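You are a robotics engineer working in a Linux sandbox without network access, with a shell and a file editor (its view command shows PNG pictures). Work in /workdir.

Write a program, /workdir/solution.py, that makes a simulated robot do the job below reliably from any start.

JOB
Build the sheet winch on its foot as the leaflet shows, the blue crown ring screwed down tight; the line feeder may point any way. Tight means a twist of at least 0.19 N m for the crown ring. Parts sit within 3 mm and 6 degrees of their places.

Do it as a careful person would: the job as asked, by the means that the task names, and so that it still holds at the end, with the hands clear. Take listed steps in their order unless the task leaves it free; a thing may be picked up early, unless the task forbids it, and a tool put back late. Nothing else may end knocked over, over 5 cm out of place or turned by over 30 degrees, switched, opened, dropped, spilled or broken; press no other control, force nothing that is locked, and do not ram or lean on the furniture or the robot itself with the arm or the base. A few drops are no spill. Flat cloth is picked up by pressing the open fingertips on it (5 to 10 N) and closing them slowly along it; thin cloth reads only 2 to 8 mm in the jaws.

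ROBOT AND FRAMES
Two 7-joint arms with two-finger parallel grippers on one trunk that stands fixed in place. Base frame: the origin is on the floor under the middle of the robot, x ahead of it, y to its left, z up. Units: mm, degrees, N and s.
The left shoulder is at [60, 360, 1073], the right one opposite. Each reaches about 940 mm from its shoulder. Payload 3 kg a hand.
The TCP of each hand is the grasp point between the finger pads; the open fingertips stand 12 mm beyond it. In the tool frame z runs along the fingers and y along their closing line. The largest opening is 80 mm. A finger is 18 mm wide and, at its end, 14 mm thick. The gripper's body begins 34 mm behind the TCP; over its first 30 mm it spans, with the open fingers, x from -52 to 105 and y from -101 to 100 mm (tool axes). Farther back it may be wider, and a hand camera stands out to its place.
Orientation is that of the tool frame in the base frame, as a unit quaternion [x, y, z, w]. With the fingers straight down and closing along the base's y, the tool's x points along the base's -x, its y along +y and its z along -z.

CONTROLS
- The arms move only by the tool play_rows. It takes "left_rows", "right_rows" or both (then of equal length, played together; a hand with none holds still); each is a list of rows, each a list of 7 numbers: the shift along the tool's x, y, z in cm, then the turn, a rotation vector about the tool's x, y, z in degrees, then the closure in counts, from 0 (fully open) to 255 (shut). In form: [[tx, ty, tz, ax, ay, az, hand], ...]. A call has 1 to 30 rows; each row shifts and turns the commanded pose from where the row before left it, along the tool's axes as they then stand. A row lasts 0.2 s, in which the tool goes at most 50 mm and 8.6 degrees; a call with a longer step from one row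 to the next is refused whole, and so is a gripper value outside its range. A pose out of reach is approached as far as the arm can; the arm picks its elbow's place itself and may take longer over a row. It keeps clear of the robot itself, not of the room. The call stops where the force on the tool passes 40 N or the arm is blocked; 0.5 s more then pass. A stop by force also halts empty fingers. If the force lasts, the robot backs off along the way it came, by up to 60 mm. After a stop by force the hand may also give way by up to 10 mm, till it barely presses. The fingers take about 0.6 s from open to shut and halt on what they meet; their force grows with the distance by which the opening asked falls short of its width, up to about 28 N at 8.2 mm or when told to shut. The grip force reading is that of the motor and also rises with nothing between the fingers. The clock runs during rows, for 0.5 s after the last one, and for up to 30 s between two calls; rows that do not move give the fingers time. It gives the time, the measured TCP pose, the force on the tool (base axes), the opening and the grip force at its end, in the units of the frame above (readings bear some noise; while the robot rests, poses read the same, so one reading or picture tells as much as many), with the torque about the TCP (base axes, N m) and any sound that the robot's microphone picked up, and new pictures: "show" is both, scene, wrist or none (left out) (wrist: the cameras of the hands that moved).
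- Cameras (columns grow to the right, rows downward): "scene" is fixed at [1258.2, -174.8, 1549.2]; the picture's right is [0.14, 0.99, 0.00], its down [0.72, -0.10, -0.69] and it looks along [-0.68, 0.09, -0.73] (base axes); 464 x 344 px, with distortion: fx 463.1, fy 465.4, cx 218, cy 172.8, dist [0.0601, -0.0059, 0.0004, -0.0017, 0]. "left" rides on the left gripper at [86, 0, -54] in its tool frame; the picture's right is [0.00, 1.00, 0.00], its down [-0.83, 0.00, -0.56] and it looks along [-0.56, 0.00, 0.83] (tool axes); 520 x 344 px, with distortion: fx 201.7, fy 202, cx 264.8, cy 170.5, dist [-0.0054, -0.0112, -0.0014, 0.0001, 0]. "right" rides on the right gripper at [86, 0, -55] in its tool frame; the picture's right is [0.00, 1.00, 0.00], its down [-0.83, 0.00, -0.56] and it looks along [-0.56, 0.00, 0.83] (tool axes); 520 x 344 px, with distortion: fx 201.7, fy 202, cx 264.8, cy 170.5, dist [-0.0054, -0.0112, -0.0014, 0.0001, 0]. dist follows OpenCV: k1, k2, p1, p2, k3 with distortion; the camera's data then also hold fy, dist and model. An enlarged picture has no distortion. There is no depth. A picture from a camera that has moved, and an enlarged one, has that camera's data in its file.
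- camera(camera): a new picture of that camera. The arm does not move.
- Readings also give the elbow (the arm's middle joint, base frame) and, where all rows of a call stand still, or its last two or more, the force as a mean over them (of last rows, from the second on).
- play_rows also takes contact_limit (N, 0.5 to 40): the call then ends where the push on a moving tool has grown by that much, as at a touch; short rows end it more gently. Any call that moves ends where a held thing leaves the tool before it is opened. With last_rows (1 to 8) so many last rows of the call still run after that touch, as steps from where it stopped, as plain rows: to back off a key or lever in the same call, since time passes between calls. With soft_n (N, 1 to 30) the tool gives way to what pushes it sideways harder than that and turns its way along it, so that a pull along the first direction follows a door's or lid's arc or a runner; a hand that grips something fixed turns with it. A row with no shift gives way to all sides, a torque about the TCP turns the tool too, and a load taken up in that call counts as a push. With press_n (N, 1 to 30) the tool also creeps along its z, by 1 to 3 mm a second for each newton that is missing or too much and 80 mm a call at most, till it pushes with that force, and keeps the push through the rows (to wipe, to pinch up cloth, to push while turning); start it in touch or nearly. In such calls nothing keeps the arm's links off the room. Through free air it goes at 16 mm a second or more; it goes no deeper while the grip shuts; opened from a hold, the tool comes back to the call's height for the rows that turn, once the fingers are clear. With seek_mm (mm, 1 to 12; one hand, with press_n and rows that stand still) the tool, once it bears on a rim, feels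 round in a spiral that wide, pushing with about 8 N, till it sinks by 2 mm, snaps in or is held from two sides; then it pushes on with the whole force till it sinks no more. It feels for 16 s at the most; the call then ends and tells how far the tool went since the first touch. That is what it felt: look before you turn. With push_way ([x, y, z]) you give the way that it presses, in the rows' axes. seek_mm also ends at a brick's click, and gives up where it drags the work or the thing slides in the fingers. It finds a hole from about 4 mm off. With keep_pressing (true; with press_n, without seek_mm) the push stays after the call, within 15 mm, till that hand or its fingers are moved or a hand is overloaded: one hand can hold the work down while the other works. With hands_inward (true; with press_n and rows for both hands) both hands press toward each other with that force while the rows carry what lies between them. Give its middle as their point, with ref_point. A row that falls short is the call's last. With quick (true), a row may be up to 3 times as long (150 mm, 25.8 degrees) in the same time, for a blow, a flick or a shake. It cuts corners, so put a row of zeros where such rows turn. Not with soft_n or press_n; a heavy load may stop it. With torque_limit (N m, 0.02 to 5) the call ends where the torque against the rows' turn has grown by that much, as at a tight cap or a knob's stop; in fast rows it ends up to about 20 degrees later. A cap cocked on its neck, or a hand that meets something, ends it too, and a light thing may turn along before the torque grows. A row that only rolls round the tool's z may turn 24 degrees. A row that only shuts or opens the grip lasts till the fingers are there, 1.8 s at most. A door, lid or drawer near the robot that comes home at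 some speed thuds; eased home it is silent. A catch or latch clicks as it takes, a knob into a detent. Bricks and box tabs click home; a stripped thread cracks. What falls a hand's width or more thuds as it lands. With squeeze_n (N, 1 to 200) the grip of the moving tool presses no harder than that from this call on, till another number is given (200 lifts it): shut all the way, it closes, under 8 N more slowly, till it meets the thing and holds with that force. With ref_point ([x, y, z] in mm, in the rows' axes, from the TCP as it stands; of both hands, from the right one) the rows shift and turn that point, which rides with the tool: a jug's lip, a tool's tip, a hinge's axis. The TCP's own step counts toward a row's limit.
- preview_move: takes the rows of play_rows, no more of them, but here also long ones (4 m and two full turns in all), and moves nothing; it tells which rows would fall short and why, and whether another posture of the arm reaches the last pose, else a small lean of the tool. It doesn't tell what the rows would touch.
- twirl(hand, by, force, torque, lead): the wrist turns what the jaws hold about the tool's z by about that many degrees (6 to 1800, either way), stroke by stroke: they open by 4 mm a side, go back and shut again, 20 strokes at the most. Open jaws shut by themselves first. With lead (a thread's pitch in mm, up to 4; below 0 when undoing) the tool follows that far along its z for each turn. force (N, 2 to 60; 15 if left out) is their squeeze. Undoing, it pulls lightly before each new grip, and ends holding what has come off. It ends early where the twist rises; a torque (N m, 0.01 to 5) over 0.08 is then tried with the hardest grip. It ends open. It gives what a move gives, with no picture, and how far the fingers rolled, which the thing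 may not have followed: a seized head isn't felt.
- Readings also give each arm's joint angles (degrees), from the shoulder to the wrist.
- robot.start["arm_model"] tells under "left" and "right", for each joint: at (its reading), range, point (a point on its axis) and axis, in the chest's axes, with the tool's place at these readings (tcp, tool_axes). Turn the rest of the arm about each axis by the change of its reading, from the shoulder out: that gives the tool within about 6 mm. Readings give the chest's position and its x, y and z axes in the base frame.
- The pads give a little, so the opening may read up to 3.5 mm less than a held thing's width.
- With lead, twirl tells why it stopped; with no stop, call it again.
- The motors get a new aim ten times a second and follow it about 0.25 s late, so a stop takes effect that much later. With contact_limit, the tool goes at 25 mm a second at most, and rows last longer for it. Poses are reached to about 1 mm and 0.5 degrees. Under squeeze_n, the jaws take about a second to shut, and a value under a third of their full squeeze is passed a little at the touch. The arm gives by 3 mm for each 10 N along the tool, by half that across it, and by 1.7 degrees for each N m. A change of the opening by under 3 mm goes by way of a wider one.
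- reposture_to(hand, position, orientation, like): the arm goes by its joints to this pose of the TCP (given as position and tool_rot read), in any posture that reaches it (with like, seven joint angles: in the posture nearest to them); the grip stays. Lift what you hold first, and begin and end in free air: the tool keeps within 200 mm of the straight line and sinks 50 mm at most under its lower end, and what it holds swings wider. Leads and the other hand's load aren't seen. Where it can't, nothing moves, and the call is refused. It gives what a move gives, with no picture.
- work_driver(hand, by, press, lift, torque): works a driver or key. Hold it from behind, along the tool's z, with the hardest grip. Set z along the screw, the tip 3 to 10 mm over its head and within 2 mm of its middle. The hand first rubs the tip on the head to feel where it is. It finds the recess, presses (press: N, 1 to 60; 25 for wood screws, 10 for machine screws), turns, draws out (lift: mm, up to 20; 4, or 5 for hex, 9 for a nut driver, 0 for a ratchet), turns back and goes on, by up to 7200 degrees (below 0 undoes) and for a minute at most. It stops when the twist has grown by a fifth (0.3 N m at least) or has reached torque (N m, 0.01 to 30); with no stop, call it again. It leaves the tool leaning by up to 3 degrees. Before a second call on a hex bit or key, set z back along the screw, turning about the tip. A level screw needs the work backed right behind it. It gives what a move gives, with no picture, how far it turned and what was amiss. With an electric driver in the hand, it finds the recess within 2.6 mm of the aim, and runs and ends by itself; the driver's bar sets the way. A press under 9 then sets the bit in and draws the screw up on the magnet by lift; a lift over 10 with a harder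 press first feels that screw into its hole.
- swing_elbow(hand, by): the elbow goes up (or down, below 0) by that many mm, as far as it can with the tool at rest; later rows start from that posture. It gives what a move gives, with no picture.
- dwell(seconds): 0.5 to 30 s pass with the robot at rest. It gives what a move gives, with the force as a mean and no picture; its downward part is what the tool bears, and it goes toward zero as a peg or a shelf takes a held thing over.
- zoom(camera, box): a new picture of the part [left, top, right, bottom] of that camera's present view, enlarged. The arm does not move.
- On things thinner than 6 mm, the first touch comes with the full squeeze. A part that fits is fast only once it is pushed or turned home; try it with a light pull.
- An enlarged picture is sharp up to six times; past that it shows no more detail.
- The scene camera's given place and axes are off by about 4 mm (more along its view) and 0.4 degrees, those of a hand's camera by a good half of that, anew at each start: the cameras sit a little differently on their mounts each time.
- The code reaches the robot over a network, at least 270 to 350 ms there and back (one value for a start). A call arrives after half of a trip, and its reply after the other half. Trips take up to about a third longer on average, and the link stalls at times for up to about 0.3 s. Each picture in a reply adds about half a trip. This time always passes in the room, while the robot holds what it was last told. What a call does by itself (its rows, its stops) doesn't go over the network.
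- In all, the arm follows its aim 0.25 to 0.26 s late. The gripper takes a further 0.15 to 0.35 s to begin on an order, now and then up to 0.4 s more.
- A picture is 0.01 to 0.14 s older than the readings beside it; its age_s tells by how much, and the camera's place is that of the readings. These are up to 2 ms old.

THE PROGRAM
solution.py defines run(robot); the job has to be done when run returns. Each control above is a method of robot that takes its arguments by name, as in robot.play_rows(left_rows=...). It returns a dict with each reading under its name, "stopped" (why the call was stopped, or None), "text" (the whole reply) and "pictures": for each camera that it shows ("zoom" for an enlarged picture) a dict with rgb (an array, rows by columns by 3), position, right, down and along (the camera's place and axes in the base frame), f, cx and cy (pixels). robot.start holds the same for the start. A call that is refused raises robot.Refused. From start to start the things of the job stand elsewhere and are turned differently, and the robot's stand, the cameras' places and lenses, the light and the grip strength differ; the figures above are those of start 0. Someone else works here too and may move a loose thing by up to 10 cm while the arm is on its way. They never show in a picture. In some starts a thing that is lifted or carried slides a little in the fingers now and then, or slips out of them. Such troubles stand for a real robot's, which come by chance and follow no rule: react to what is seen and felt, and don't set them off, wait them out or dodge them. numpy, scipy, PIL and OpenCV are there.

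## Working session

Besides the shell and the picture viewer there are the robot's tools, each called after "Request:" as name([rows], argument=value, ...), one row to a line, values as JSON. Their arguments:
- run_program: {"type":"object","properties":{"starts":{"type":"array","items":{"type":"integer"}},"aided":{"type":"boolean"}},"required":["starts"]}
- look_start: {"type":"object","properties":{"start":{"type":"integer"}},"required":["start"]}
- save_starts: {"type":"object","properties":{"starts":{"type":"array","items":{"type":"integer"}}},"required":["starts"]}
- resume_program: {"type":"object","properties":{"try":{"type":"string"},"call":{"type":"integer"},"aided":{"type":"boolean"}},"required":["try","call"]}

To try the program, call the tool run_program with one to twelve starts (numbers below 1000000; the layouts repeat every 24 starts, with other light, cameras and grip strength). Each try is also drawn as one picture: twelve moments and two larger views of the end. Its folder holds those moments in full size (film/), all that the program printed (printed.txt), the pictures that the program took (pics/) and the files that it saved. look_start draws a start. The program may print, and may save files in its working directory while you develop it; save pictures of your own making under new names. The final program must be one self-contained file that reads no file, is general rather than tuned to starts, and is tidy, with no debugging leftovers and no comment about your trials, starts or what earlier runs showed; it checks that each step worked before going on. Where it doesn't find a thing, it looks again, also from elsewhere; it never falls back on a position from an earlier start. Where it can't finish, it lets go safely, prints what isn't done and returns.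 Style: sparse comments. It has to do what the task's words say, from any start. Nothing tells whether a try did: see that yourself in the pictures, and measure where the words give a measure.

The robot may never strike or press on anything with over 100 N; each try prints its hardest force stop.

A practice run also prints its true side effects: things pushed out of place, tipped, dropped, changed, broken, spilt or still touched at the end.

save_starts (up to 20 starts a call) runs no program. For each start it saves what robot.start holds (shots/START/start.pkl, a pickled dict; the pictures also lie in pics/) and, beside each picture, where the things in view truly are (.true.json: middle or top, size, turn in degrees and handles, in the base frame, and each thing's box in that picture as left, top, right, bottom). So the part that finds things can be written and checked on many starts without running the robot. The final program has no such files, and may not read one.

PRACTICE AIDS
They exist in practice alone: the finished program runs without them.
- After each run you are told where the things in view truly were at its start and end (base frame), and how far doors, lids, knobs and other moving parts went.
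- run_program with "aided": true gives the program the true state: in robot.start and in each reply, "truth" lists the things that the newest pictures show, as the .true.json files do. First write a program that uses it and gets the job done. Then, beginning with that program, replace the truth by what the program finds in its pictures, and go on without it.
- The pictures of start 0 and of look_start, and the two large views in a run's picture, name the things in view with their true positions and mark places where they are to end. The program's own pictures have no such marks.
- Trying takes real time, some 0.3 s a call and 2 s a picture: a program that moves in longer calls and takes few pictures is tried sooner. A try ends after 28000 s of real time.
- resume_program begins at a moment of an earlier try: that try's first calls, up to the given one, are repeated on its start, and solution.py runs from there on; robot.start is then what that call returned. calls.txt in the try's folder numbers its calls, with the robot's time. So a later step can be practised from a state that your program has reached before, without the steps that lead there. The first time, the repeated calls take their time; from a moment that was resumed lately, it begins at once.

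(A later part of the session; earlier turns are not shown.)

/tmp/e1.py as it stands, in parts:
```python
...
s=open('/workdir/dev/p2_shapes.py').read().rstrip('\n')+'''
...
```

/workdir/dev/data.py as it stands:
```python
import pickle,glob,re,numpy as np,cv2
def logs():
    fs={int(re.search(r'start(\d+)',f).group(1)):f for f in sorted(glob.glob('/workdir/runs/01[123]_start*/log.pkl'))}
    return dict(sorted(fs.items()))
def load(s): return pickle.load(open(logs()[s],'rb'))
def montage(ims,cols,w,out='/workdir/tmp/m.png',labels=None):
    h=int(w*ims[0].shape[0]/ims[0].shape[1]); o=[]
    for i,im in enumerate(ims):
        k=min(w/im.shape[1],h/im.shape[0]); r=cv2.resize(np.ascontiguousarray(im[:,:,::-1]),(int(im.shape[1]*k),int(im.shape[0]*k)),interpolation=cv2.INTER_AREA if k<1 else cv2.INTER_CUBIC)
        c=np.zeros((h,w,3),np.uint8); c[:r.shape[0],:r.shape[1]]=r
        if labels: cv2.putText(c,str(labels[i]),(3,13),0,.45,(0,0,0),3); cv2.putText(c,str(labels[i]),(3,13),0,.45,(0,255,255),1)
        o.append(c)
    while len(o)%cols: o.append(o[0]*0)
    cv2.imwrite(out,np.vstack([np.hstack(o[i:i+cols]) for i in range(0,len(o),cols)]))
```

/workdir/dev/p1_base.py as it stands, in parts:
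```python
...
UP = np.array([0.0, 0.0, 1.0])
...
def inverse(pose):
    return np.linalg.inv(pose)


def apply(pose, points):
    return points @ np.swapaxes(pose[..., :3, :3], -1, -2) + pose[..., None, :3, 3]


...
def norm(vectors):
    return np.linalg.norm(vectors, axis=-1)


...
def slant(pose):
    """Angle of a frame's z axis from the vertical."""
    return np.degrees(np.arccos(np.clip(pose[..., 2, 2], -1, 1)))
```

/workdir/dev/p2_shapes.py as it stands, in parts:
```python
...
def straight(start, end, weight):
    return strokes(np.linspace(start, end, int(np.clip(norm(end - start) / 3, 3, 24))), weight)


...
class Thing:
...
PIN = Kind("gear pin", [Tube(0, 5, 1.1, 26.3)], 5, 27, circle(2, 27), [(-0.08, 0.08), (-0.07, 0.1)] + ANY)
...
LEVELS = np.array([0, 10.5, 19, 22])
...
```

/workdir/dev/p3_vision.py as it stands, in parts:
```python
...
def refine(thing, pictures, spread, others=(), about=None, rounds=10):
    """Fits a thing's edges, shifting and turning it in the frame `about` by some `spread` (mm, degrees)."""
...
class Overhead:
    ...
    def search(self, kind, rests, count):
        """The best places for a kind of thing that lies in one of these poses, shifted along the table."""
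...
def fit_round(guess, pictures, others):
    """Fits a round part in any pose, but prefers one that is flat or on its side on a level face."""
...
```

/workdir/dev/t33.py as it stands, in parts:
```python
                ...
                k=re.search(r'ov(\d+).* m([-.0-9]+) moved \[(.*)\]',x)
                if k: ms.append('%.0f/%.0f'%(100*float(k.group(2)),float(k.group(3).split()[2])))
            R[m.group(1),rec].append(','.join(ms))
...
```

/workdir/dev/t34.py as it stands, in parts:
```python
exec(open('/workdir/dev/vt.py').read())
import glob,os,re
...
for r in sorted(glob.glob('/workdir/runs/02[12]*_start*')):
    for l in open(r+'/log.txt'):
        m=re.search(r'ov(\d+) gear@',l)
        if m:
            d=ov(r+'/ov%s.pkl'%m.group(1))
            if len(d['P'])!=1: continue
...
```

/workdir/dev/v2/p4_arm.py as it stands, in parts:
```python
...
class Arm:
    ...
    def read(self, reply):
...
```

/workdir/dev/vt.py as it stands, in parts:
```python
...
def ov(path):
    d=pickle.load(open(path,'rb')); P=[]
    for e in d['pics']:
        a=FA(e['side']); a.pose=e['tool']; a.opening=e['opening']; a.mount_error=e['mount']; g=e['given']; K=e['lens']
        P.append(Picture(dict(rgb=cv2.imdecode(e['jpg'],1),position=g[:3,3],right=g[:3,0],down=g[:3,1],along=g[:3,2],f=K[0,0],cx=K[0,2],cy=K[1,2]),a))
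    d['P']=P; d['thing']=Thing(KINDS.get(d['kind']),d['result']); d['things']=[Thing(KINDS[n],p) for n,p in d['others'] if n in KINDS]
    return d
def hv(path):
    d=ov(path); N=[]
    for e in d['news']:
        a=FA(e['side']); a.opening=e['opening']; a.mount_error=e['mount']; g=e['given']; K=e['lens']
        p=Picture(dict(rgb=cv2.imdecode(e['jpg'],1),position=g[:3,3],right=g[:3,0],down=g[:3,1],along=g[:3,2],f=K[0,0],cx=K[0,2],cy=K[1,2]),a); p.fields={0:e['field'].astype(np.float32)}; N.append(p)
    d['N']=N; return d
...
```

```bash
cd /workdir; cat > dev/t35.py <<'E'
exec(open('/workdir/dev/vt.py').read())
import glob,os,re
H=[]
for r in sorted(glob.glob('/workdir/runs/022_start*')):
    for l in open(r+'/log.txt'):
        m=re.search(r'hunt ov(\d+) gear pin.*-> gear pin',l)
        if m:
            d=hv(r+'/ov%s.pkl'%m.group(1)); tr=[np.array(x['centre']) for x in d['truth'] if 'pin' in x['name'] and x.get('tilt',0)>80 and x.get('tilt',0)<100 and norm(np.array(x['centre'])-d['thing'].centre)<5]
            d['t']=tr[0] if tr else None; d['id']=r[-2:]+':'+m.group(1)
            if slant(d['result'])>10: H.append(d)
print([(d['id'],d['t'] is not None) for d in H])
LEVELS[1]=12
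old=Thing.edges
def mk(ws,n,wi,wend=1):
    def edges(self,eye,held=False):
        e=old(self,eye,held)
        if self.lying and self.kind is PIN:
            side=np.abs(e[:,5])>.9; e[side,6]=ws; e[~side,6]=wend
            loc=apply(inverse(self.pose),eye[None])[0]; a0=np.arctan2(loc[1],loc[0])
            for a in a0+np.arcsin(np.linspace(-1,1,n+2)[1:-1]):
                p=5*np.array([np.cos(a),np.sin(a),0]); e=np.vstack([e,straight(p+2*UP,p+25*UP,wi)])
        return e
    return edges
for name,v in {'old':(1,0,0),'len':(2.7,0,0),'len+3':(2.7,3,1),'len+7':(2.7,7,.6),'len+7w':(2.7,7,1.2)}.items():
    Thing.edges=mk(*v); T=[];F=[]
    for d in H:
        f=fit_round(d['thing'],d['P'],d['things']); n=refine(f,d['N'],[.5,.5,0,0,0,0],d['things'],rounds=4).match
        one=min(refine(f,[p],[2,2,0,0,0,2],d['things']).match for p in d['P'])
        if d['t'] is None: F.append('%.0f/%.0f'%(100*f.match,100*n))
        else: T.append([f.match,n,one,*(f.centre-d['t']),abs(slant(f.pose)-90)])
    T=np.array(T); print(name,'true min',T[:,:3].min(0),'mean',T[:,:3].mean(0),'err rms',np.sqrt((T[:,3:]**2).mean(0)),'max',np.abs(T[:,3:]).max(0),'false',F)
E
python dev/t35.py
```

```text
[('11:005', True), ('11:010', False), ('11:055', True), ('11:060', True), ('11:061', False), ('11:069', True), ('15:017', True), ('t2:008', True), ('t2:061', True), ('t2:104', True), ('t2:107', False), ('t2:109', False), ('t2:147', True), ('t2:150', False), ('t2:151', False), ('t2:187', True), ('t2:190', False), ('t2:192', False), ('t2:224', True), ('t3:008', True), ('t4:008', True), ('t4:009', True), ('t4:010', False), ('t4:064', True), ('t4:068', False), ('t5:005', True), ('t5:006', False), ('t5:007', False), ('t5:011', True), ('t5:018', True)]
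old true min [0.26 0.14 0.28] mean [0.31 0.19 0.32] err rms [1.1  0.61 0.29 1.37] max [2.44 1.45 1.16 5.81] false ['23/-0', '21/26', '16/2', '25/7', '29/0', '22/3', '17/4', '25/6', '20/0', '47/32', '34/-0', '41/5']
len true min [0.32 0.19 0.34] mean [0.38 0.26 0.4 ] err rms [1.72 0.75 0.09 0.  ] max [2.69 1.46 0.09 0.  ] false ['23/-0', '15/16', '11/1', '16/4', '29/0', '9/3', '9/3', '17/4', '16/0', '47/32', '22/-0', '17/4']
len+3 true min [0.33 0.21 0.36] mean [0.4  0.27 0.41] err rms [1.72 0.7  0.04 0.  ] max [2.89 1.78 0.04 0.  ] false ['23/-0', '11/11', '8/3', '13/3', '29/0', '14/1', '6/2', '13/3', '12/-0', '47/32', '16/-0', '11/2']
len+7 true min [0.33 0.24 0.29] mean [0.39 0.28 0.4 ] err rms [1.55 0.65 0.04 0.  ] max [2.59 1.5  0.04 0.  ] false ['23/-0', '10/10', '7/3', '12/3', '29/0', '13/1', '6/2', '12/3', '11/-0', '47/32', '15/-0', '10/1']
len+7w true min [0.33 0.27 0.28] mean [0.39 0.3  0.4 ] err rms [1.55 0.64 0.04 0.  ] max [2.75 1.51 0.04 0.  ] false ['23/-0', '17/15', '5/2', '10/2', '29/0', '4/2', '5/2', '10/2', '3/1', '47/32', '11/-0', '5/0']
```

```bash
cd /workdir && wc -l dev/p*.py && cat dev/p1_base.py dev/p2_shapes.py
```

```text
   75 dev/p1_base.py
  226 dev/p2_shapes.py
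  361 dev/p3_vision.py
  176 dev/p4_arm.py
  207 dev/p5_plan.py
  517 dev/p6_job.py
 1562 total
"""Builds the sheet winch on its foot, in the leaflet's order, and screws the crown ring tight."""
from copy import copy
from dataclasses import dataclass, field
from functools import lru_cache, partial
from itertools import islice, product

import cv2
import numpy as np
from scipy.spatial.transform import Rotation

DOWN = np.diag([-1.0, 1.0, -1.0])
UP = np.array([0.0, 0.0, 1.0])


class Trouble(Exception):
    """A step did not work."""


# ---------------------------------------------------------------- frames

def frame(position=(0, 0, 0), axes=np.eye(3)):
    position, axes = np.asarray(position, float), np.asarray(axes, float)
    out = np.zeros(np.broadcast_shapes(position.shape[:-1], axes.shape[:-2]) + (4, 4))
    out[..., :3, :3], out[..., :3, 3], out[..., 3, 3] = axes, position, 1
    return out


def spin(vector):
    """Rotation matrices of rotation vectors in degrees."""
    vector = np.asarray(vector, float)
    return Rotation.from_rotvec(vector.reshape(-1, 3), degrees=True).as_matrix().reshape(vector.shape + (3,))


def turn(axis, degrees):
    return frame(axes=spin(np.multiply.outer(degrees, np.eye(3)["xyz".index(axis)])))


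def rotation_vector(axes):
    return Rotation.from_matrix(axes).as_rotvec(degrees=True)


def inverse(pose):
    return np.linalg.inv(pose)


def apply(pose, points):
    return points @ np.swapaxes(pose[..., :3, :3], -1, -2) + pose[..., None, :3, 3]


def shifted(pose, by):
    return frame(by) @ pose


def norm(vectors):
    return np.linalg.norm(vectors, axis=-1)


def unit(vectors):
    return vectors / np.maximum(norm(vectors), 1e-9)[..., None]


def grid(*axes):
    return np.stack(np.meshgrid(*axes, indexing="ij"), -1).reshape(-1, len(axes)).astype(float)


def tool_pose(position, angles):
    """Angles: yaw about the vertical, lean of the closing line, tilt about it (camera side up)."""
    angles = np.asarray(angles, float)
    axes = Rotation.from_euler("ZXY", angles.reshape(-1, 3) * [-1, 1, 1], degrees=True).as_matrix()
    return frame(position, DOWN @ axes.reshape(angles.shape + (3,)))


def slant(pose):
    """Angle of a frame's z axis from the vertical."""
    return np.degrees(np.arccos(np.clip(pose[..., 2, 2], -1, 1)))


# ---------------------------------------------------------------- shapes

def beyond(*gaps):
    """Signed distance from a solid, given the gaps to its pairs of faces."""
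    return np.sqrt(sum(np.maximum(gap, 0) ** 2 for gap in gaps)) + np.minimum(np.maximum.reduce(gaps), 0)


def circle(radius, z, x=0, y=0, count=25):
    angles = np.linspace(0, 2 * np.pi, count)
    return np.c_[x + radius * np.cos(angles), y + radius * np.sin(angles), np.full(count, z)]


def strokes(line, weight):
    """Rows of middle, direction and weight for the pieces of a polyline."""
    return np.c_[(line[1:] + line[:-1]) / 2, unit(np.diff(line, axis=0)), np.full(len(line) - 1, weight)]


def straight(start, end, weight):
    return strokes(np.linspace(start, end, int(np.clip(norm(end - start) / 3, 3, 24))), weight)


@dataclass
class Tube:
    inner: float
    outer: float
    low: float
    high: float
    x: float = 0
    y: float = 0

    def distance(self, points):
        radius = np.hypot(points[..., 0] - self.x, points[..., 1] - self.y)
        across = np.maximum(radius - self.outer, self.inner - radius) if self.inner else radius - self.outer
        return beyond(across, np.maximum(self.low - points[..., 2], points[..., 2] - self.high))

    def edges(self, eye):
        near, far = (self.high, self.low) if eye[2] > self.low else (self.low, self.high)
        centre, out = np.array([self.x, self.y, 0]), []
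        for radius in filter(None, (self.inner, self.outer)):
            count = int(np.clip(2.4 * radius, 25, 65))
            out += [strokes(circle(radius, near, self.x, self.y, count), 1),
                    strokes(circle(radius, far, self.x, self.y, count), FAINT)]
        way = (eye - centre)[:2]
        if norm(way) > self.outer:
            for angle in np.arctan2(way[1], way[0]) + np.arccos(self.outer / norm(way)) * np.array([-1, 1]):
                side = centre + self.outer * np.array([np.cos(angle), np.sin(angle), 0])
                out.append(straight(side + near * UP, side + far * UP, FAINT))
        return np.vstack(out)


class Box:
    def __init__(self, xs, ys, zs, pose=np.eye(4)):
        spans = np.array([xs, ys, zs], float)
        self.half = np.ptp(spans, axis=1) / 2
        self.pose = pose @ frame(spans.mean(1))
        self.seen_from = {}

    def distance(self, points):
        return beyond(*np.moveaxis(np.abs((points - self.pose[:3, 3]) @ self.pose[:3, :3]) - self.half, -1, 0))

    def edges(self, eye):
        up = np.sign((eye - self.pose[:3, 3]) @ self.pose[:3, 2] + self.half[2])
        if up not in self.seen_from:
            signs = grid([-1, 1], [-1, 1], [-1, 1])
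            corners = apply(self.pose, signs * self.half)
            self.seen_from[up] = np.vstack([
                straight(corners[i], corners[j], 1 if signs[i, 2] == signs[j, 2] == up else FAINT)
                for i in range(8) for j in range(i) if np.sum(signs[i] != signs[j]) == 1])
        return self.seen_from[up]

    def balls(self, radius):
        """Rows of centre and radius for balls that fill the box."""
        spans = [np.linspace(-h, h, int(np.ceil(1.3 * h / radius)) + 1) for h in np.maximum(self.half - radius, 0)]
        centres = apply(self.pose, grid(*spans))
        return np.c_[centres, np.full(len(centres), radius)]


@dataclass(eq=False)
class Kind:
    """A shape, with z up from its underside.

    `colours` bounds the log ratios red/green, blue/green and own/surrounding brightness at the points `face`.
    `bulk` holds solids that are in the way but show no sure edges.
    """
    name: str
    solids: list
    radius: float = 0
    height: float = 0
    face: np.ndarray = None
    colours: list = None
    bulk: list = field(default_factory=list)

    def distance(self, points):
        return np.minimum.reduce([solid.distance(points) for solid in self.solids + self.bulk])

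    def edges(self, eye):
        return np.vstack([solid.edges(eye) for solid in self.solids])


@dataclass(eq=False)
class Thing:
    kind: Kind
    pose: np.ndarray
    match: float = 0

    @property
    def place(self):
        return self.pose[:3, 3]

    @property
    def lying(self):
        return abs(self.pose[2, 2]) < 0.6

    @property
    def centre(self):
        rim = self.rim()
        return (rim.max(0) + rim.min(0)) / 2

    def rim(self):
        """Points on all its edges."""
        return apply(self.pose, self.edges(self.place + 9000 * UP)[:, :3])

    def edges(self, eye, held=False):
        """Rows of middle, direction and weight, in its own frame."""
        edges = self.kind.edges(apply(inverse(self.pose), eye[None])[0])
        if self.lying and self.kind in PARTS or held and self.kind is PIN:
            edges[:, 6] = 1
        return edges

    def face(self):
        """Points where it shows its colour."""
        if self.lying and self.kind in PARTS and self.kind is not FEEDER:
            axis = np.outer(np.linspace(0.15, 0.85, 12), self.kind.height * UP)
            return apply(self.pose, axis) + 0.6 * self.kind.radius * UP
        return apply(self.pose, self.kind.face)

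    def distance(self, points, limit):
        """Signed distance of points, cut off at `limit`."""
        local = (points - self.place) @ self.pose[:3, :3]
        near = np.maximum(np.abs(local[..., 0]), np.abs(local[..., 1])) < self.kind.radius + limit
        near &= local[..., 2] < self.kind.height + limit
        out = np.full(near.shape, float(limit))
        if near.any():
            out[near] = np.minimum(self.kind.distance(local[near]), limit)
        return out


class Pads:
    """The edges of the finger pads that the hand's camera sees."""
    ENDS = np.array([[9, 1, 9, 9, 13, 9], [9, 9.3, -5, 9, 9.3, 8], [9, 14.1, -5, 9, 14.1, 8], [9, 1, -6, 9, 9, -6],
                     [-9, 1, -6, -9, 8, -6], [-8, 0, -6, 8, 0, -6], [-8, 8.2, -6, 8, 8.2, -6], [9, 0, -6, 9, 0, 1]])

    def __init__(self, opening):
        ends = self.ENDS.reshape(-1, 2, 3) + [0, opening / 2, 0]
        self.lines = np.vstack([strokes(np.linspace(*pair, 9) * [1, sign, 1], 1) for pair in ends for sign in (-1, 1)])

    def edges(self, eye):
        return self.lines


def hand_boxes(opening):
    """Boxes of the gripper in the tool frame, each with the radius of its corners."""
    boxes = [(Box((-19, 19), (-101, 101), (-105, -34)), 13), (Box((-52, -19), (-17, 17), (-82, -45)), 8),
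             (Box((79, 103), (-12, 12), (-80, -52)), 6), (Box((30, 80), (-6, 6), (-100, -70)), 6),
             (Box((-46, 46), (-46, 46), (-200, -106)), 30)]
    for sign in (-1, 1):
        for width, thickness, span, radius in ((9, 14, (-5, 12), 3), (10, 20, (-15, -3), 5), (11, 26, (-36, -13), 7)):
            boxes.append((Box((-width, width), sign * (opening / 2 + np.array([0, thickness])), span), radius))
    return boxes


TABLE = 725.0
FAINT = 0.3
GREY, ANY, ORANGE = [(-0.13, 0.12), (-0.14, 0.13)], [(-9, 9)], [(0.05, 0.55), (-1.1, -0.25)]
PIN = Kind("gear pin", [Tube(0, 5, 1.1, 26.3)], 5, 27, circle(2, 27), [(-0.08, 0.08), (-0.07, 0.1)] + ANY)
GEAR = Kind("gear", [Tube(5.4, 18.8, 0, 14.3), Tube(5.4, 6.3, 0, 14.3)], 19, 14, circle(11, 14), ORANGE + ANY)
THRUST = Kind("thrust ring", [Tube(13.4, 25, 0, 8)], 25, 8, circle(19, 8), GREY + [(0.15, 9)])
CAGE = Kind("roller cage", [Tube(14, 19.2, 0, 22)], 20, 22, circle(16.5, 22), GREY + [(-9, 0.1)])
SPACER = Kind("bearing spacer", [Tube(13.5, 18.5, 0, 10)], 18.5, 10, circle(16, 10), [(0.5, 9)] + ANY + ANY)
DRUM = Kind("drum", [Tube(0, 62, 0, 27), Tube(20.3, 28.1, 44, 80)], 63, 80, circle(24, 80), GREY + ANY,
            [Tube(0, 50, 20, 35), Tube(0, 38, 20, 42)])
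JAW = Kind("tailing jaw", [Tube(13.6, 38, 0, 18), Tube(13.6, 21.7, 18, 26.7)], 38, 27, circle(30, 18), GREY + [(-9, 0)])
FEEDER = Kind("line feeder", [Tube(13.5, 21, 0, 8), Box((20, 46.8), (-6.2, 6.2), (3, 8)),
                              Box((41.5, 46.8), (-6.2, 6.2), (-22, 3))], 47, 8, circle(17, 8), GREY + ANY)
FEEDER_RING = Kind("feeder ring", FEEDER.solids[:1], 21, 8, FEEDER.face, FEEDER.colours)
SHAFT = Kind("drive shaft", [Tube(0, 7, 0, 126), Tube(0, 10.2, 126, 140)], 10.5, 140, circle(8.5, 140), GREY + ANY)
CROWN = Kind("crown ring", [Tube(13.5, 23.1, 0, 18)], 24, 18, circle(18, 18), [(-9, -0.2), (0.1, 9)] + ANY)
PARTS = (DRUM, JAW, CROWN, SPACER, THRUST, GEAR, FEEDER, CAGE, SHAFT, PIN)
REVERSIBLE = (CROWN, SPACER, THRUST, GEAR, CAGE, PIN)
FOOT = Kind("foot", [Box((-94.5, 94.5), (-84.4, 84.4), (0, 10.5)), Tube(0, 61.7, 11.5, 22), Tube(0, 13, 41, 147),
                     Tube(8.1, 11.9, 147, 148.2), *[Tube(0, 6.2, 21.9, 22, x) for x in (-37, 37)]],
            95, 148, circle(52, 22), ORANGE + ANY,
            [Tube(0, 16, 22, 41), *[Tube(0, 9, 0, 18, x, y) for x, y in grid([-81, 81], [-70, 70])]])
BLOCK = Kind("parts block", [Box((-110, 110), (-28, 28), (0, 19)), Tube(0, 20.8, 19, 40.5, 70.5), Tube(0, 11, 40.5, 46.5, 70.5),
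                             *[Tube(0, 5.6, 18.9, 19, x) for x in (-85, -40)]], 110, 47, circle(20, 19, -15), ORANGE + ANY)
PUMP = Kind("pump housing", [Tube(0, 61.5, 0, 5), Tube(0, 34, 5, 21), Tube(7.7, 10.5, 21, 55.5)], 85, 56, circle(42, 5), GREY + ANY,
            [Tube(70, 84, 0, 22)])
SPOT = Kind("changed spot", [Tube(0, 20, -6, 6)], 20, 6, circle(8, 0))
LEAN = frame([0, -2, 1]) @ turn("x", 60.6)
LEAFLET = Kind("leaflet", [Box((-210, 210), (0, 300), (-3, 0), LEAN)], 900, 1500, apply(LEAN, grid(np.arange(-195, 200, 15), [20, 45], [0])),
               [(-0.05, 0.15), (-0.3, 0)] + ANY,
               [Box((-210, 800), (0, 300), (-100, -2), LEAN), Box((-900, 900), (240, 500), (0, 1500))])
# Heights of the bench, the foot's plate, the parts block and the foot's flange.
LEVELS = np.array([0, 10.5, 19, 22])


def overturn(kind):
    return frame(kind.height * UP) @ turn("x", 180.0)


def side_pitch(kind):
    return 88.5 if kind is SHAFT else 90


def standing(yaws=(0,)):
    return frame(TABLE * UP) @ turn("z", np.array(yaws, float))


def laid(kind, pitch, yaws, lifts=(0,), spun=0):
    """Poses of a part that is spun about its axis, pitched and yawed, over the origin and `lifts` above the bench."""
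    pose = turn("y", float(pitch)) @ turn("z", float(spun))
    rim = np.vstack([Thing(kind, pose).rim(), apply(pose, np.outer([0, kind.height], UP))])
    pose = shifted(pose, -np.r_[(rim.max(0) + rim.min(0))[:2] / 2, rim[:, 2].min()])
    return np.array([frame((TABLE + lift) * UP) @ turn("z", yaw) @ pose for yaw, lift in grid(yaws, lifts)])
```

```bash
cd /workdir && cat dev/p3_vision.py
```

```text
# ---------------------------------------------------------------- pictures

CAMERA = frame([85.6, 0, -54.6], spin([0, -34.2, 0]) @ spin([0, 0, 90]))
CONTRASTS = np.array([[0.5, 0.7, 0.4], [6, -6, 0], [1, 1, -2]])


def gradients(rgb, sigma):
    """Products of the colour gradient's x and y, summed over the contrasts."""
    tone = cv2.GaussianBlur(cv2.transform(np.log(rgb.astype(np.float32) + 20), CONTRASTS), (0, 0), sigma)
    gx, gy = (cv2.Sobel(tone, -1, dx, 1 - dx, scale=sigma / 8) for dx in (1, 0))
    return [np.einsum("ijk,ijk->ij", a, b) for a, b in ((gx, gx), (gy, gy), (gx, gy))]


def edge_field(rgb, sigma):
    """Colour gradient at twice its angle, scaled so that any clean edge peaks near 1."""
    xx, yy, xy = gradients(rgb, sigma)
    peak = cv2.dilate(xx + yy, np.ones((2 * round(1.5 * sigma) + 1,) * 2)) + 0.06 ** 2
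    return np.dstack([(xx - yy) / peak, 2 * xy / peak])


def edge_pattern(ways):
    """What the edge field holds on edges that run these ways."""
    x, y = unit(ways).T
    return np.c_[y * y - x * x, -2 * x * y].astype(np.float32)


def sample(image, pixels):
    return cv2.remap(image, pixels.astype(np.float32), None, cv2.INTER_LINEAR, borderMode=cv2.BORDER_REFLECT)


def hidden(points, eye, things):
    steps = np.cumsum(np.linspace(1.2, 10, 44))
    rays = points[:, None] + steps[:, None] * unit(eye - points)[:, None]
    return sum((thing.distance(rays, 1).min(1) < -0.15 for thing in things), np.zeros(len(points))) > 0


class Picture:
    def __init__(self, data, arm):
        self.arm, self.rgb, self.holding = arm, data["rgb"], bool(arm.held)
        self.given = frame(data["position"], np.c_[data["right"], data["down"], data["along"]])
        self.lens = np.array([[data["f"], 0, data["cx"]], [0, data["f"], data["cy"]], [0, 0, 1]])
        self.tool = self.given @ inverse(CAMERA)
        self.pads = Thing(Pads(80 * (1 - arm.closure / 255)), self.tool)
        self.hand = Thing(Kind("hand", [box for box, _ in hand_boxes(arm.opening)[5:]], 101, 12), self.tool)
        self.fields = {}

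    @property
    def pose(self):
        return self.given @ self.arm.mount_error

    def pixels(self, local):
        return self.lens[:2, 2] + self.lens[0, 0] * local[..., :2] / np.maximum(local[..., 2:], 1)

    def project(self, points):
        return self.pixels(apply(inverse(self.pose), points))

    def covers(self, points):
        pixels = self.project(points)
        return np.all((pixels > 3) & (pixels < np.array(self.rgb.shape[1::-1]) - 4), axis=-1)

    def field(self, blur):
        level = int(np.clip(round(np.log2(max(blur, 0.1)) + 1), 0, 5))
        if level not in self.fields:
            self.fields[level] = (cv2.GaussianBlur(self.field(0), (0, 0), 2.0 ** (level - 1)) if level
                                  else edge_field(self.rgb, 1.2))
        return self.fields[level]

    def ground(self, origin=(0, 0)):
        """The map from millimetres on the bench to pixels."""
        return self.lens @ (inverse(self.pose) @ frame([*origin, TABLE]))[:3, [0, 1, 3]]

    def news(self, earlier):
        """A copy that keeps only the edges which an earlier picture from the same place lacks."""
        old = cv2.warpPerspective(earlier.rgb, earlier.ground() @ inverse(self.ground()), self.rgb.shape[1::-1],
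                                  flags=cv2.INTER_LINEAR | cv2.WARP_INVERSE_MAP, borderMode=cv2.BORDER_REPLICATE)
        now, then = (np.sqrt(sum(gradients(rgb, 1.2)[:2])) for rgb in (self.rgb, old))
        gain = np.maximum(now - 1.5 * cv2.dilate(then, np.ones((3, 3))), 0)[..., None]
        news = copy(self)
        news.fields = {0: self.field(0) * gain / (gain + 0.03)}
        return news


class Outline:
    """The edges of a thing that a picture should show."""

    def __init__(self, picture, thing, screens=()):
        self.picture = picture
        eye = picture.pose[:3, 3]
        edges = thing.edges(eye, picture.holding)
        edges = edges[picture.covers(apply(thing.pose, edges[:, :3]))]
        edges = edges[~hidden(apply(thing.pose, edges[:, :3]), eye, screens)]
        self.points, self.weight = edges[:, :3], edges[:, 6].sum()
        ends = [picture.project(apply(thing.pose, self.points + share * edges[:, 3:6])) for share in (0, 1)]
        self.pattern = edge_pattern(ends[1] - ends[0]) * edges[:, 6:].astype(np.float32)
        self.scale = picture.lens[0, 0] / norm(thing.place - eye)

    def score(self, poses, blur=0, mounts=None):
        camera = self.picture.pose if mounts is None else self.picture.given @ mounts
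        local = apply((inverse(camera) @ poses).astype(np.float32), self.points.astype(np.float32))
        seen = sample(self.picture.field(blur * self.scale), self.picture.pixels(local))
        return seen.reshape(len(seen), -1) @ self.pattern.ravel()


def outlines(pictures, thing, others=()):
    rim = thing.rim()
    lines = [Outline(picture, thing, [thing, picture.hand, *others]) for picture in pictures
             if picture.covers(rim).sum() > 8]
    return [line for line in lines if line.weight > 8]


def climb(score, spread, blur, rounds, count):
    """Cross-entropy search round zero for the highest score(values, blur); the blur shrinks as it goes."""
    random = np.random.default_rng(0)
    free = np.flatnonzero(spread)
    mean, cover = np.zeros(len(free)), np.diag(np.square(spread, dtype=float)[free])
    values, bound = np.zeros((count, len(spread))), 3 * np.asarray(spread)[free]
    for width in np.geomspace(blur, 0.1, rounds):
        values[:, free] = np.clip(random.multivariate_normal(mean, cover, count), -bound, bound)
        values[0, free] = mean
        best = values[np.argsort(-score(values, width))[:count // 8]][:, free]
        cover = 0.3 * cover + 0.7 * (best - mean).T @ (best - mean) / len(best)
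        mean = best.mean(0)
    values[0, free] = mean
    return values[0]


def nudge(values):
    return frame(values[..., :3], spin(values[..., 3:6]))


def refine(thing, pictures, spread, others=(), about=None, rounds=10):
    """Fits a thing's edges, shifting and turning it in the frame `about` by some `spread` (mm, degrees)."""
    about = frame(thing.centre) if about is None else about
    lines = outlines(pictures, thing, others)
    if not lines:
        return Thing(thing.kind, thing.pose)
    weight, start = sum(line.weight for line in lines), inverse(about) @ thing.pose
    spread = np.array(spread, float)

    def score(values, blur):
        poses = about @ nudge(values) @ start
        return (sum(line.score(poses, blur) for line in lines) / weight
                - 0.001 * np.sum((values / np.maximum(spread, 1e-6)) ** 2, 1))

    values = climb(score, spread, 0.6 * spread[:3].max(), rounds, 40 * np.count_nonzero(spread))
    pose = about @ nudge(values) @ start
    return Thing(thing.kind, pose, float(sum(line.score(pose[None])[0] for line in lines) / weight))


def calibrate(arm, foot, pictures, finger_pictures):
    """Fits the camera's place on its mount and the foot's place together."""
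    fingers = [Outline(picture, picture.pads) for picture in finger_pictures]
    spread = np.array([2.5, 2.5, 2.5, 0.3, 0.3, 0.3, 3, 3, 0, 0, 0, 2])
    for share in (1, 0.3):
        lines = outlines(pictures, foot)
        weight, mount = sum(line.weight for line in lines), arm.mount_error
        before = np.r_[mount[:3, 3], rotation_vector(mount[:3, :3])]

        def score(values, blur):
            poses, mounts = foot.pose @ nudge(values[:, 6:]), nudge(before + values[:, :6])
            return (sum(line.score(poses, blur, mounts) for line in lines) / weight
                    + sum(line.score(line.picture.pads.pose, blur, mounts) / line.weight for line in fingers) / 6
                    - 0.001 * np.sum(((before + values[:, :6]) / spread[:6]) ** 2, 1))

        values = climb(score, share * spread, 2.5 * share, 20, 300)
        arm.mount_error = nudge(before + values[:6])
        foot = Thing(foot.kind, foot.pose @ nudge(values[6:]), float(sum(
            line.score(foot.pose @ nudge(values[None, 6:]))[0] for line in lines) / weight))
    return foot


def off_colour(thing, pictures, others=()):
    """How far the colour of a thing's face lies outside the bounds of its kind."""
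    face = thing.face()
    around = np.vstack([circle(min(thing.kind.radius, 90) + gap, TABLE, *thing.place[:2]) for gap in (12, 25, 40)])
    found = []
    for picture in pictures:
        shown = picture.covers(face)
        if shown.sum() > 8:
            shown &= ~hidden(face + UP, picture.pose[:3, 3], [picture.hand, *others])
        if shown.sum() > 8:
            own, table = (np.median(np.log(sample(picture.rgb, picture.project(points)[None])[0] + 10.0), axis=0)
                          for points in (face[shown], around))
            found.append([own[0] - own[1], own[2] - own[1], (own - table).mean()])
    if not found:
        return 1.0
    colour = np.median(found, axis=0)
    return float(np.abs(colour - np.clip(colour, *np.transpose(thing.kind.colours))) @ [1, 1, 0.4])


def sunk(thing, others):
    """Whether a thing would take up the room of another."""
    rim = thing.rim()
    rim = np.vstack([rim, (rim + rim.mean(0)) / 2])
    return any(np.mean(other.distance(rim, 1) < -1.5) > 0.1 for other in others)


def clashes(thing, others):
    return any(norm((thing.place - other.place)[:2]) < 11 for other in others) or sunk(thing, others)


class Overhead:
    """The edges in several views, laid over each other on level planes with cells of 2 mm."""

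    def __init__(self, pictures, centre, half):
        self.pictures, self.corner, self.size = pictures, np.array(centre[:2]) - half, half
        self.views, self.planes = {}, {}
        for picture in pictures:
            warp = picture.ground(self.corner - 0.5)
            layers = np.dstack([picture.rgb, np.pad(np.full(np.array(picture.rgb.shape[:2]) - 6, 1, np.uint8), 3)])
            layers = cv2.warpPerspective(layers, warp, (2 * half, 2 * half), borderMode=cv2.BORDER_REPLICATE,
                                         flags=cv2.INTER_LINEAR | cv2.WARP_INVERSE_MAP)
            left, top, width, height = cv2.boundingRect(layers[..., 3].copy())
            if min(width, height) > 8:
                window = np.s_[top:top + height, left:left + width]
                field = np.zeros((2 * half, 2 * half, 3), np.float32)
                field[window] = np.dstack([edge_field(layers[window][..., :3], 1.0), np.ones((height, width))])
                field[window] *= layers[window][..., 3:]
                eye = tuple(picture.pose[:3, 3].round())
                self.views[eye] = self.views.get(eye, 0) + cv2.resize(field, (half, half), interpolation=cv2.INTER_AREA)
        for field in self.views.values():
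            field /= np.maximum(field[..., 2:], 1)

    def plane(self, z):
        z = 3 * round(z / 3)
        if z not in self.planes:
            total = np.zeros((self.size, self.size, 3), np.float32)
            for eye, field in self.views.items():
                scale = (eye[2] - TABLE) / (eye[2] - z)
                warp = np.c_[scale * np.eye(2), (1 - scale) * (eye[:2] - self.corner) / 2]
                total += cv2.warpAffine(field, warp, total.shape[:2], flags=cv2.INTER_LINEAR | cv2.WARP_INVERSE_MAP)
            self.planes[z] = [total[..., i] / (total[..., 2] + 0.5) for i in (0, 1)]
        return self.planes[z]

    def search(self, kind, rests, count):
        """The best places for a kind of thing that lies in one of these poses, shifted along the table."""
        best, which = np.zeros((self.size, self.size), np.float32), np.zeros((self.size, self.size), int)
        for index, rest in enumerate(rests):
            edges = Thing(kind, rest).edges(9000 * UP)
            points = apply(rest, edges[:, :3])
            keep = np.flatnonzero((edges[:, 6] == 1) & (points[:, 2] < TABLE + 150))
            keep = keep[~hidden(points[keep], 9000 * UP, [Thing(kind, rest)])]
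            keep = keep[::1 + len(keep) // 70]
            total = np.zeros_like(best)
            for point, pattern in zip(points[keep], edge_pattern(edges[keep, 3:6] @ rest[:2, :3].T)):
                shift = np.round(point[1::-1] / 2).astype(int)
                source, target = (tuple(slice(max(s, 0), max(self.size + min(s, 0), 0)) for s in way) for way in (shift, -shift))
                for plane, share in zip(self.plane(point[2]), pattern):
                    cv2.scaleAdd(plane[source], float(share / len(keep)), total[target], total[target])
            which[total > best] = index
            best = np.maximum(best, total)
        peaks = np.argwhere((best == cv2.dilate(best, np.ones((9, 9)))) & (best > 0.03))
        peaks = peaks[np.argsort(-best[tuple(peaks.T)])[:count]]
        return [Thing(kind, shifted(rests[which[row, column]], [*self.corner + 2 * np.array([column, row]), 0]),
                      float(best[row, column])) for row, column in peaks]

    def find(self, kind, rests, count, others, plausible=lambda guess: True):
        """Up to `count` fits for a kind of thing, the surest first."""
        guesses = (guess for guess in self.search(FEEDER_RING if kind is FEEDER else kind, rests, 80)
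                   if plausible(guess) and not clashes(Thing(guess.kind, shifted(guess.pose, 8 * UP * (kind is FEEDER))), others)
                   and off_colour(guess, self.pictures, others) < 0.12)
        fits = [fit_feeder(guess, self.pictures, others, 6) if kind is FEEDER else
                refine(guess, self.pictures, [2, 2, 0, 0, 0, yaw_spread(guess)], others, rounds=6)
                for guess in islice(guesses, count)]
        found = []
        for fit in sorted(fits, key=lambda fit: 2 * off_colour(fit, self.pictures, others) - fit.match):
            if fit.match > 0.2 and not clashes(fit, found):
                found.append(fit)
        return found


def newness(spots, news, explained):
    """For each spot, how many new edges lie round it that these things do not account for."""
    total = np.zeros(len(spots))
    for picture in news:
        edges = norm(picture.field(0))
        for thing in (picture.hand, *explained):
            for solid in thing.kind.solids:
                hull = cv2.convexHull(picture.project(apply(thing.pose, solid.edges(9000 * UP)[:, :3])).astype(np.int32))
                cv2.fillConvexPoly(edges, hull, 0)
                cv2.polylines(edges, [hull], True, 0, 10)
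        shown = picture.covers(spots)
        columns, rows = picture.project(spots[shown]).astype(int).T
        total[shown] += cv2.GaussianBlur(edges, (0, 0), 8)[rows, columns]
    return total


def hunt(kind, spot, views, news, others):
    """The best fit for a part that may lie any way near a spot, or None."""
    shape = FEEDER_RING if kind is FEEDER else kind
    size = np.hypot(shape.radius, shape.height / 2)
    step, reach, angle = np.clip(size / 9, 2.5, 6), 16 + 0.8 * size, np.clip(400 / size, 6, 15)
    lifts = max(spot[2] - TABLE - 30, 0) + np.arange(0, 36, 7)
    offsets = grid(np.arange(-reach, reach, step), np.arange(-reach, reach, step), lifts) + spot * [1, 1, 0]
    pitches = {SHAFT: (62, 71, 80, 88.5), DRUM: range(0, 121, 12)}.get(kind, range(0, 91, 15))
    guesses = []
    for pitch in pitches:
        for rest in laid(shape, pitch, circling(1 + int(360 / angle * np.sin(np.radians(pitch))))):
            lines, poses = outlines(views + news, Thing(shape, shifted(rest, offsets.mean(0)))), shifted(rest, offsets)
            scores = sum((line.score(poses, 0.6 * step) for line in lines), np.zeros(len(poses)))
            guesses.append(Thing(shape, poses[scores.argmax()], scores.max() / sum([line.weight for line in lines], 1)))
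    guesses.sort(key=lambda guess: -guess.match)
    fits = [(fit_feeder if kind is FEEDER else fit_round)(guess, views, others) for guess in guesses[:6]]
    fits = [Thing(kind, fit.pose, fit.match + refine(fit, news, [0.5, 0.5, 0, 0, 0, 0], others, rounds=4).match) for fit in fits
            if fit.match > 0.2 and not sunk(fit, others) and off_colour(fit, views, others) < 0.15]
    return max(fits, key=lambda fit: fit.match, default=None)


def yaw_spread(thing):
    if thing.kind in PARTS and slant(thing.pose) < 1:
        return 0
    return min(100 / norm(thing.rim() - thing.centre).max(), 6)


def circling(count):
    return np.arange(count) * 360 / count


RING_RESTS = np.concatenate([laid(FEEDER_RING, pitch, circling(count), np.arange(0, 42 - pitch / 2, 6))
                             for pitch, count in ((0, 1), (20, 8), (36, 12))])


def fit_round(guess, pictures, others):
    """Fits a round part in any pose, but prefers one that is flat or on its side on a level face."""
    kind = guess.kind
    free = guess
    for share in (1, 0.4):
        free = refine(free, pictures, share * np.r_[2, 2, 3, np.full(3, min(200 / kind.height, 7))], others)
    axis = free.pose[:3, 2] * (np.sign(free.pose[2, 2]) if kind in REVERSIBLE else 1)
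    yaw, pitch = np.degrees([np.arctan2(axis[1], axis[0]), np.arccos(np.clip(axis[2], -1, 1))])
    lift = free.rim()[:, 2].min() - TABLE
    level = LEVELS[np.abs(LEVELS - lift).argmin()]
    free, flat = (Thing(kind, shifted(laid(kind, angle, [yaw], [z])[0], free.centre * [1, 1, 0]), free.match)
                  for angle, z in ((pitch, max(lift, 0)), (side_pitch(kind) * (pitch > 45), level)))
    flat = refine(flat, pictures, [1.5, 1.5, 0, 0, 0, yaw_spread(flat) / 2], others)
    return flat if flat.match > free.match - 0.06 else free


def fit_feeder(guess, pictures, others, rounds=10):
    """Fits the feeder's ring, then finds the arm and the leg that belong to it, either way up."""
    ring = guess.pose if guess.pose[2, 2] > 0 else guess.pose @ overturn(FEEDER)
    ring = refine(Thing(FEEDER_RING, ring), pictures, [2, 2, 3, 7, 7, 7 * guess.lying], others, rounds=rounds)
    bar = Kind("bar", FEEDER.solids[1:2], 47, 8)
    starts = [guess.pose] * (guess.kind is FEEDER)
    for face in (np.eye(4), overturn(FEEDER)):
        poses = ring.pose @ turn("z", circling(60)) @ face
        scores = np.zeros(len(poses))
        for first in range(0, len(poses), 5):
            for line in outlines(pictures, Thing(bar, poses[first + 2]), [ring]):
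                scores[first:first + 5] += line.score(poses[first:first + 5], 1)
        starts.append(poses[scores.argmax()])
    fits = [refine(Thing(FEEDER, pose), pictures, [1, 1, 1, 3, 3, 4], others, frame(pose[:3, 3]), rounds) for pose in starts]
    return max(fits, key=lambda fit: fit.match - 0.01 * min(abs(hover_gap(fit, others)), 10))


def hover_gap(feeder, others):
    """Gap between the feeder's outer end and what lies under it."""
    end = apply(feeder.pose, grid([42, 46], [-6, 6], [-22, 8]))
    return min(end[:, 2].min() - TABLE, *(other.distance(end, 30).min() for other in others))
```

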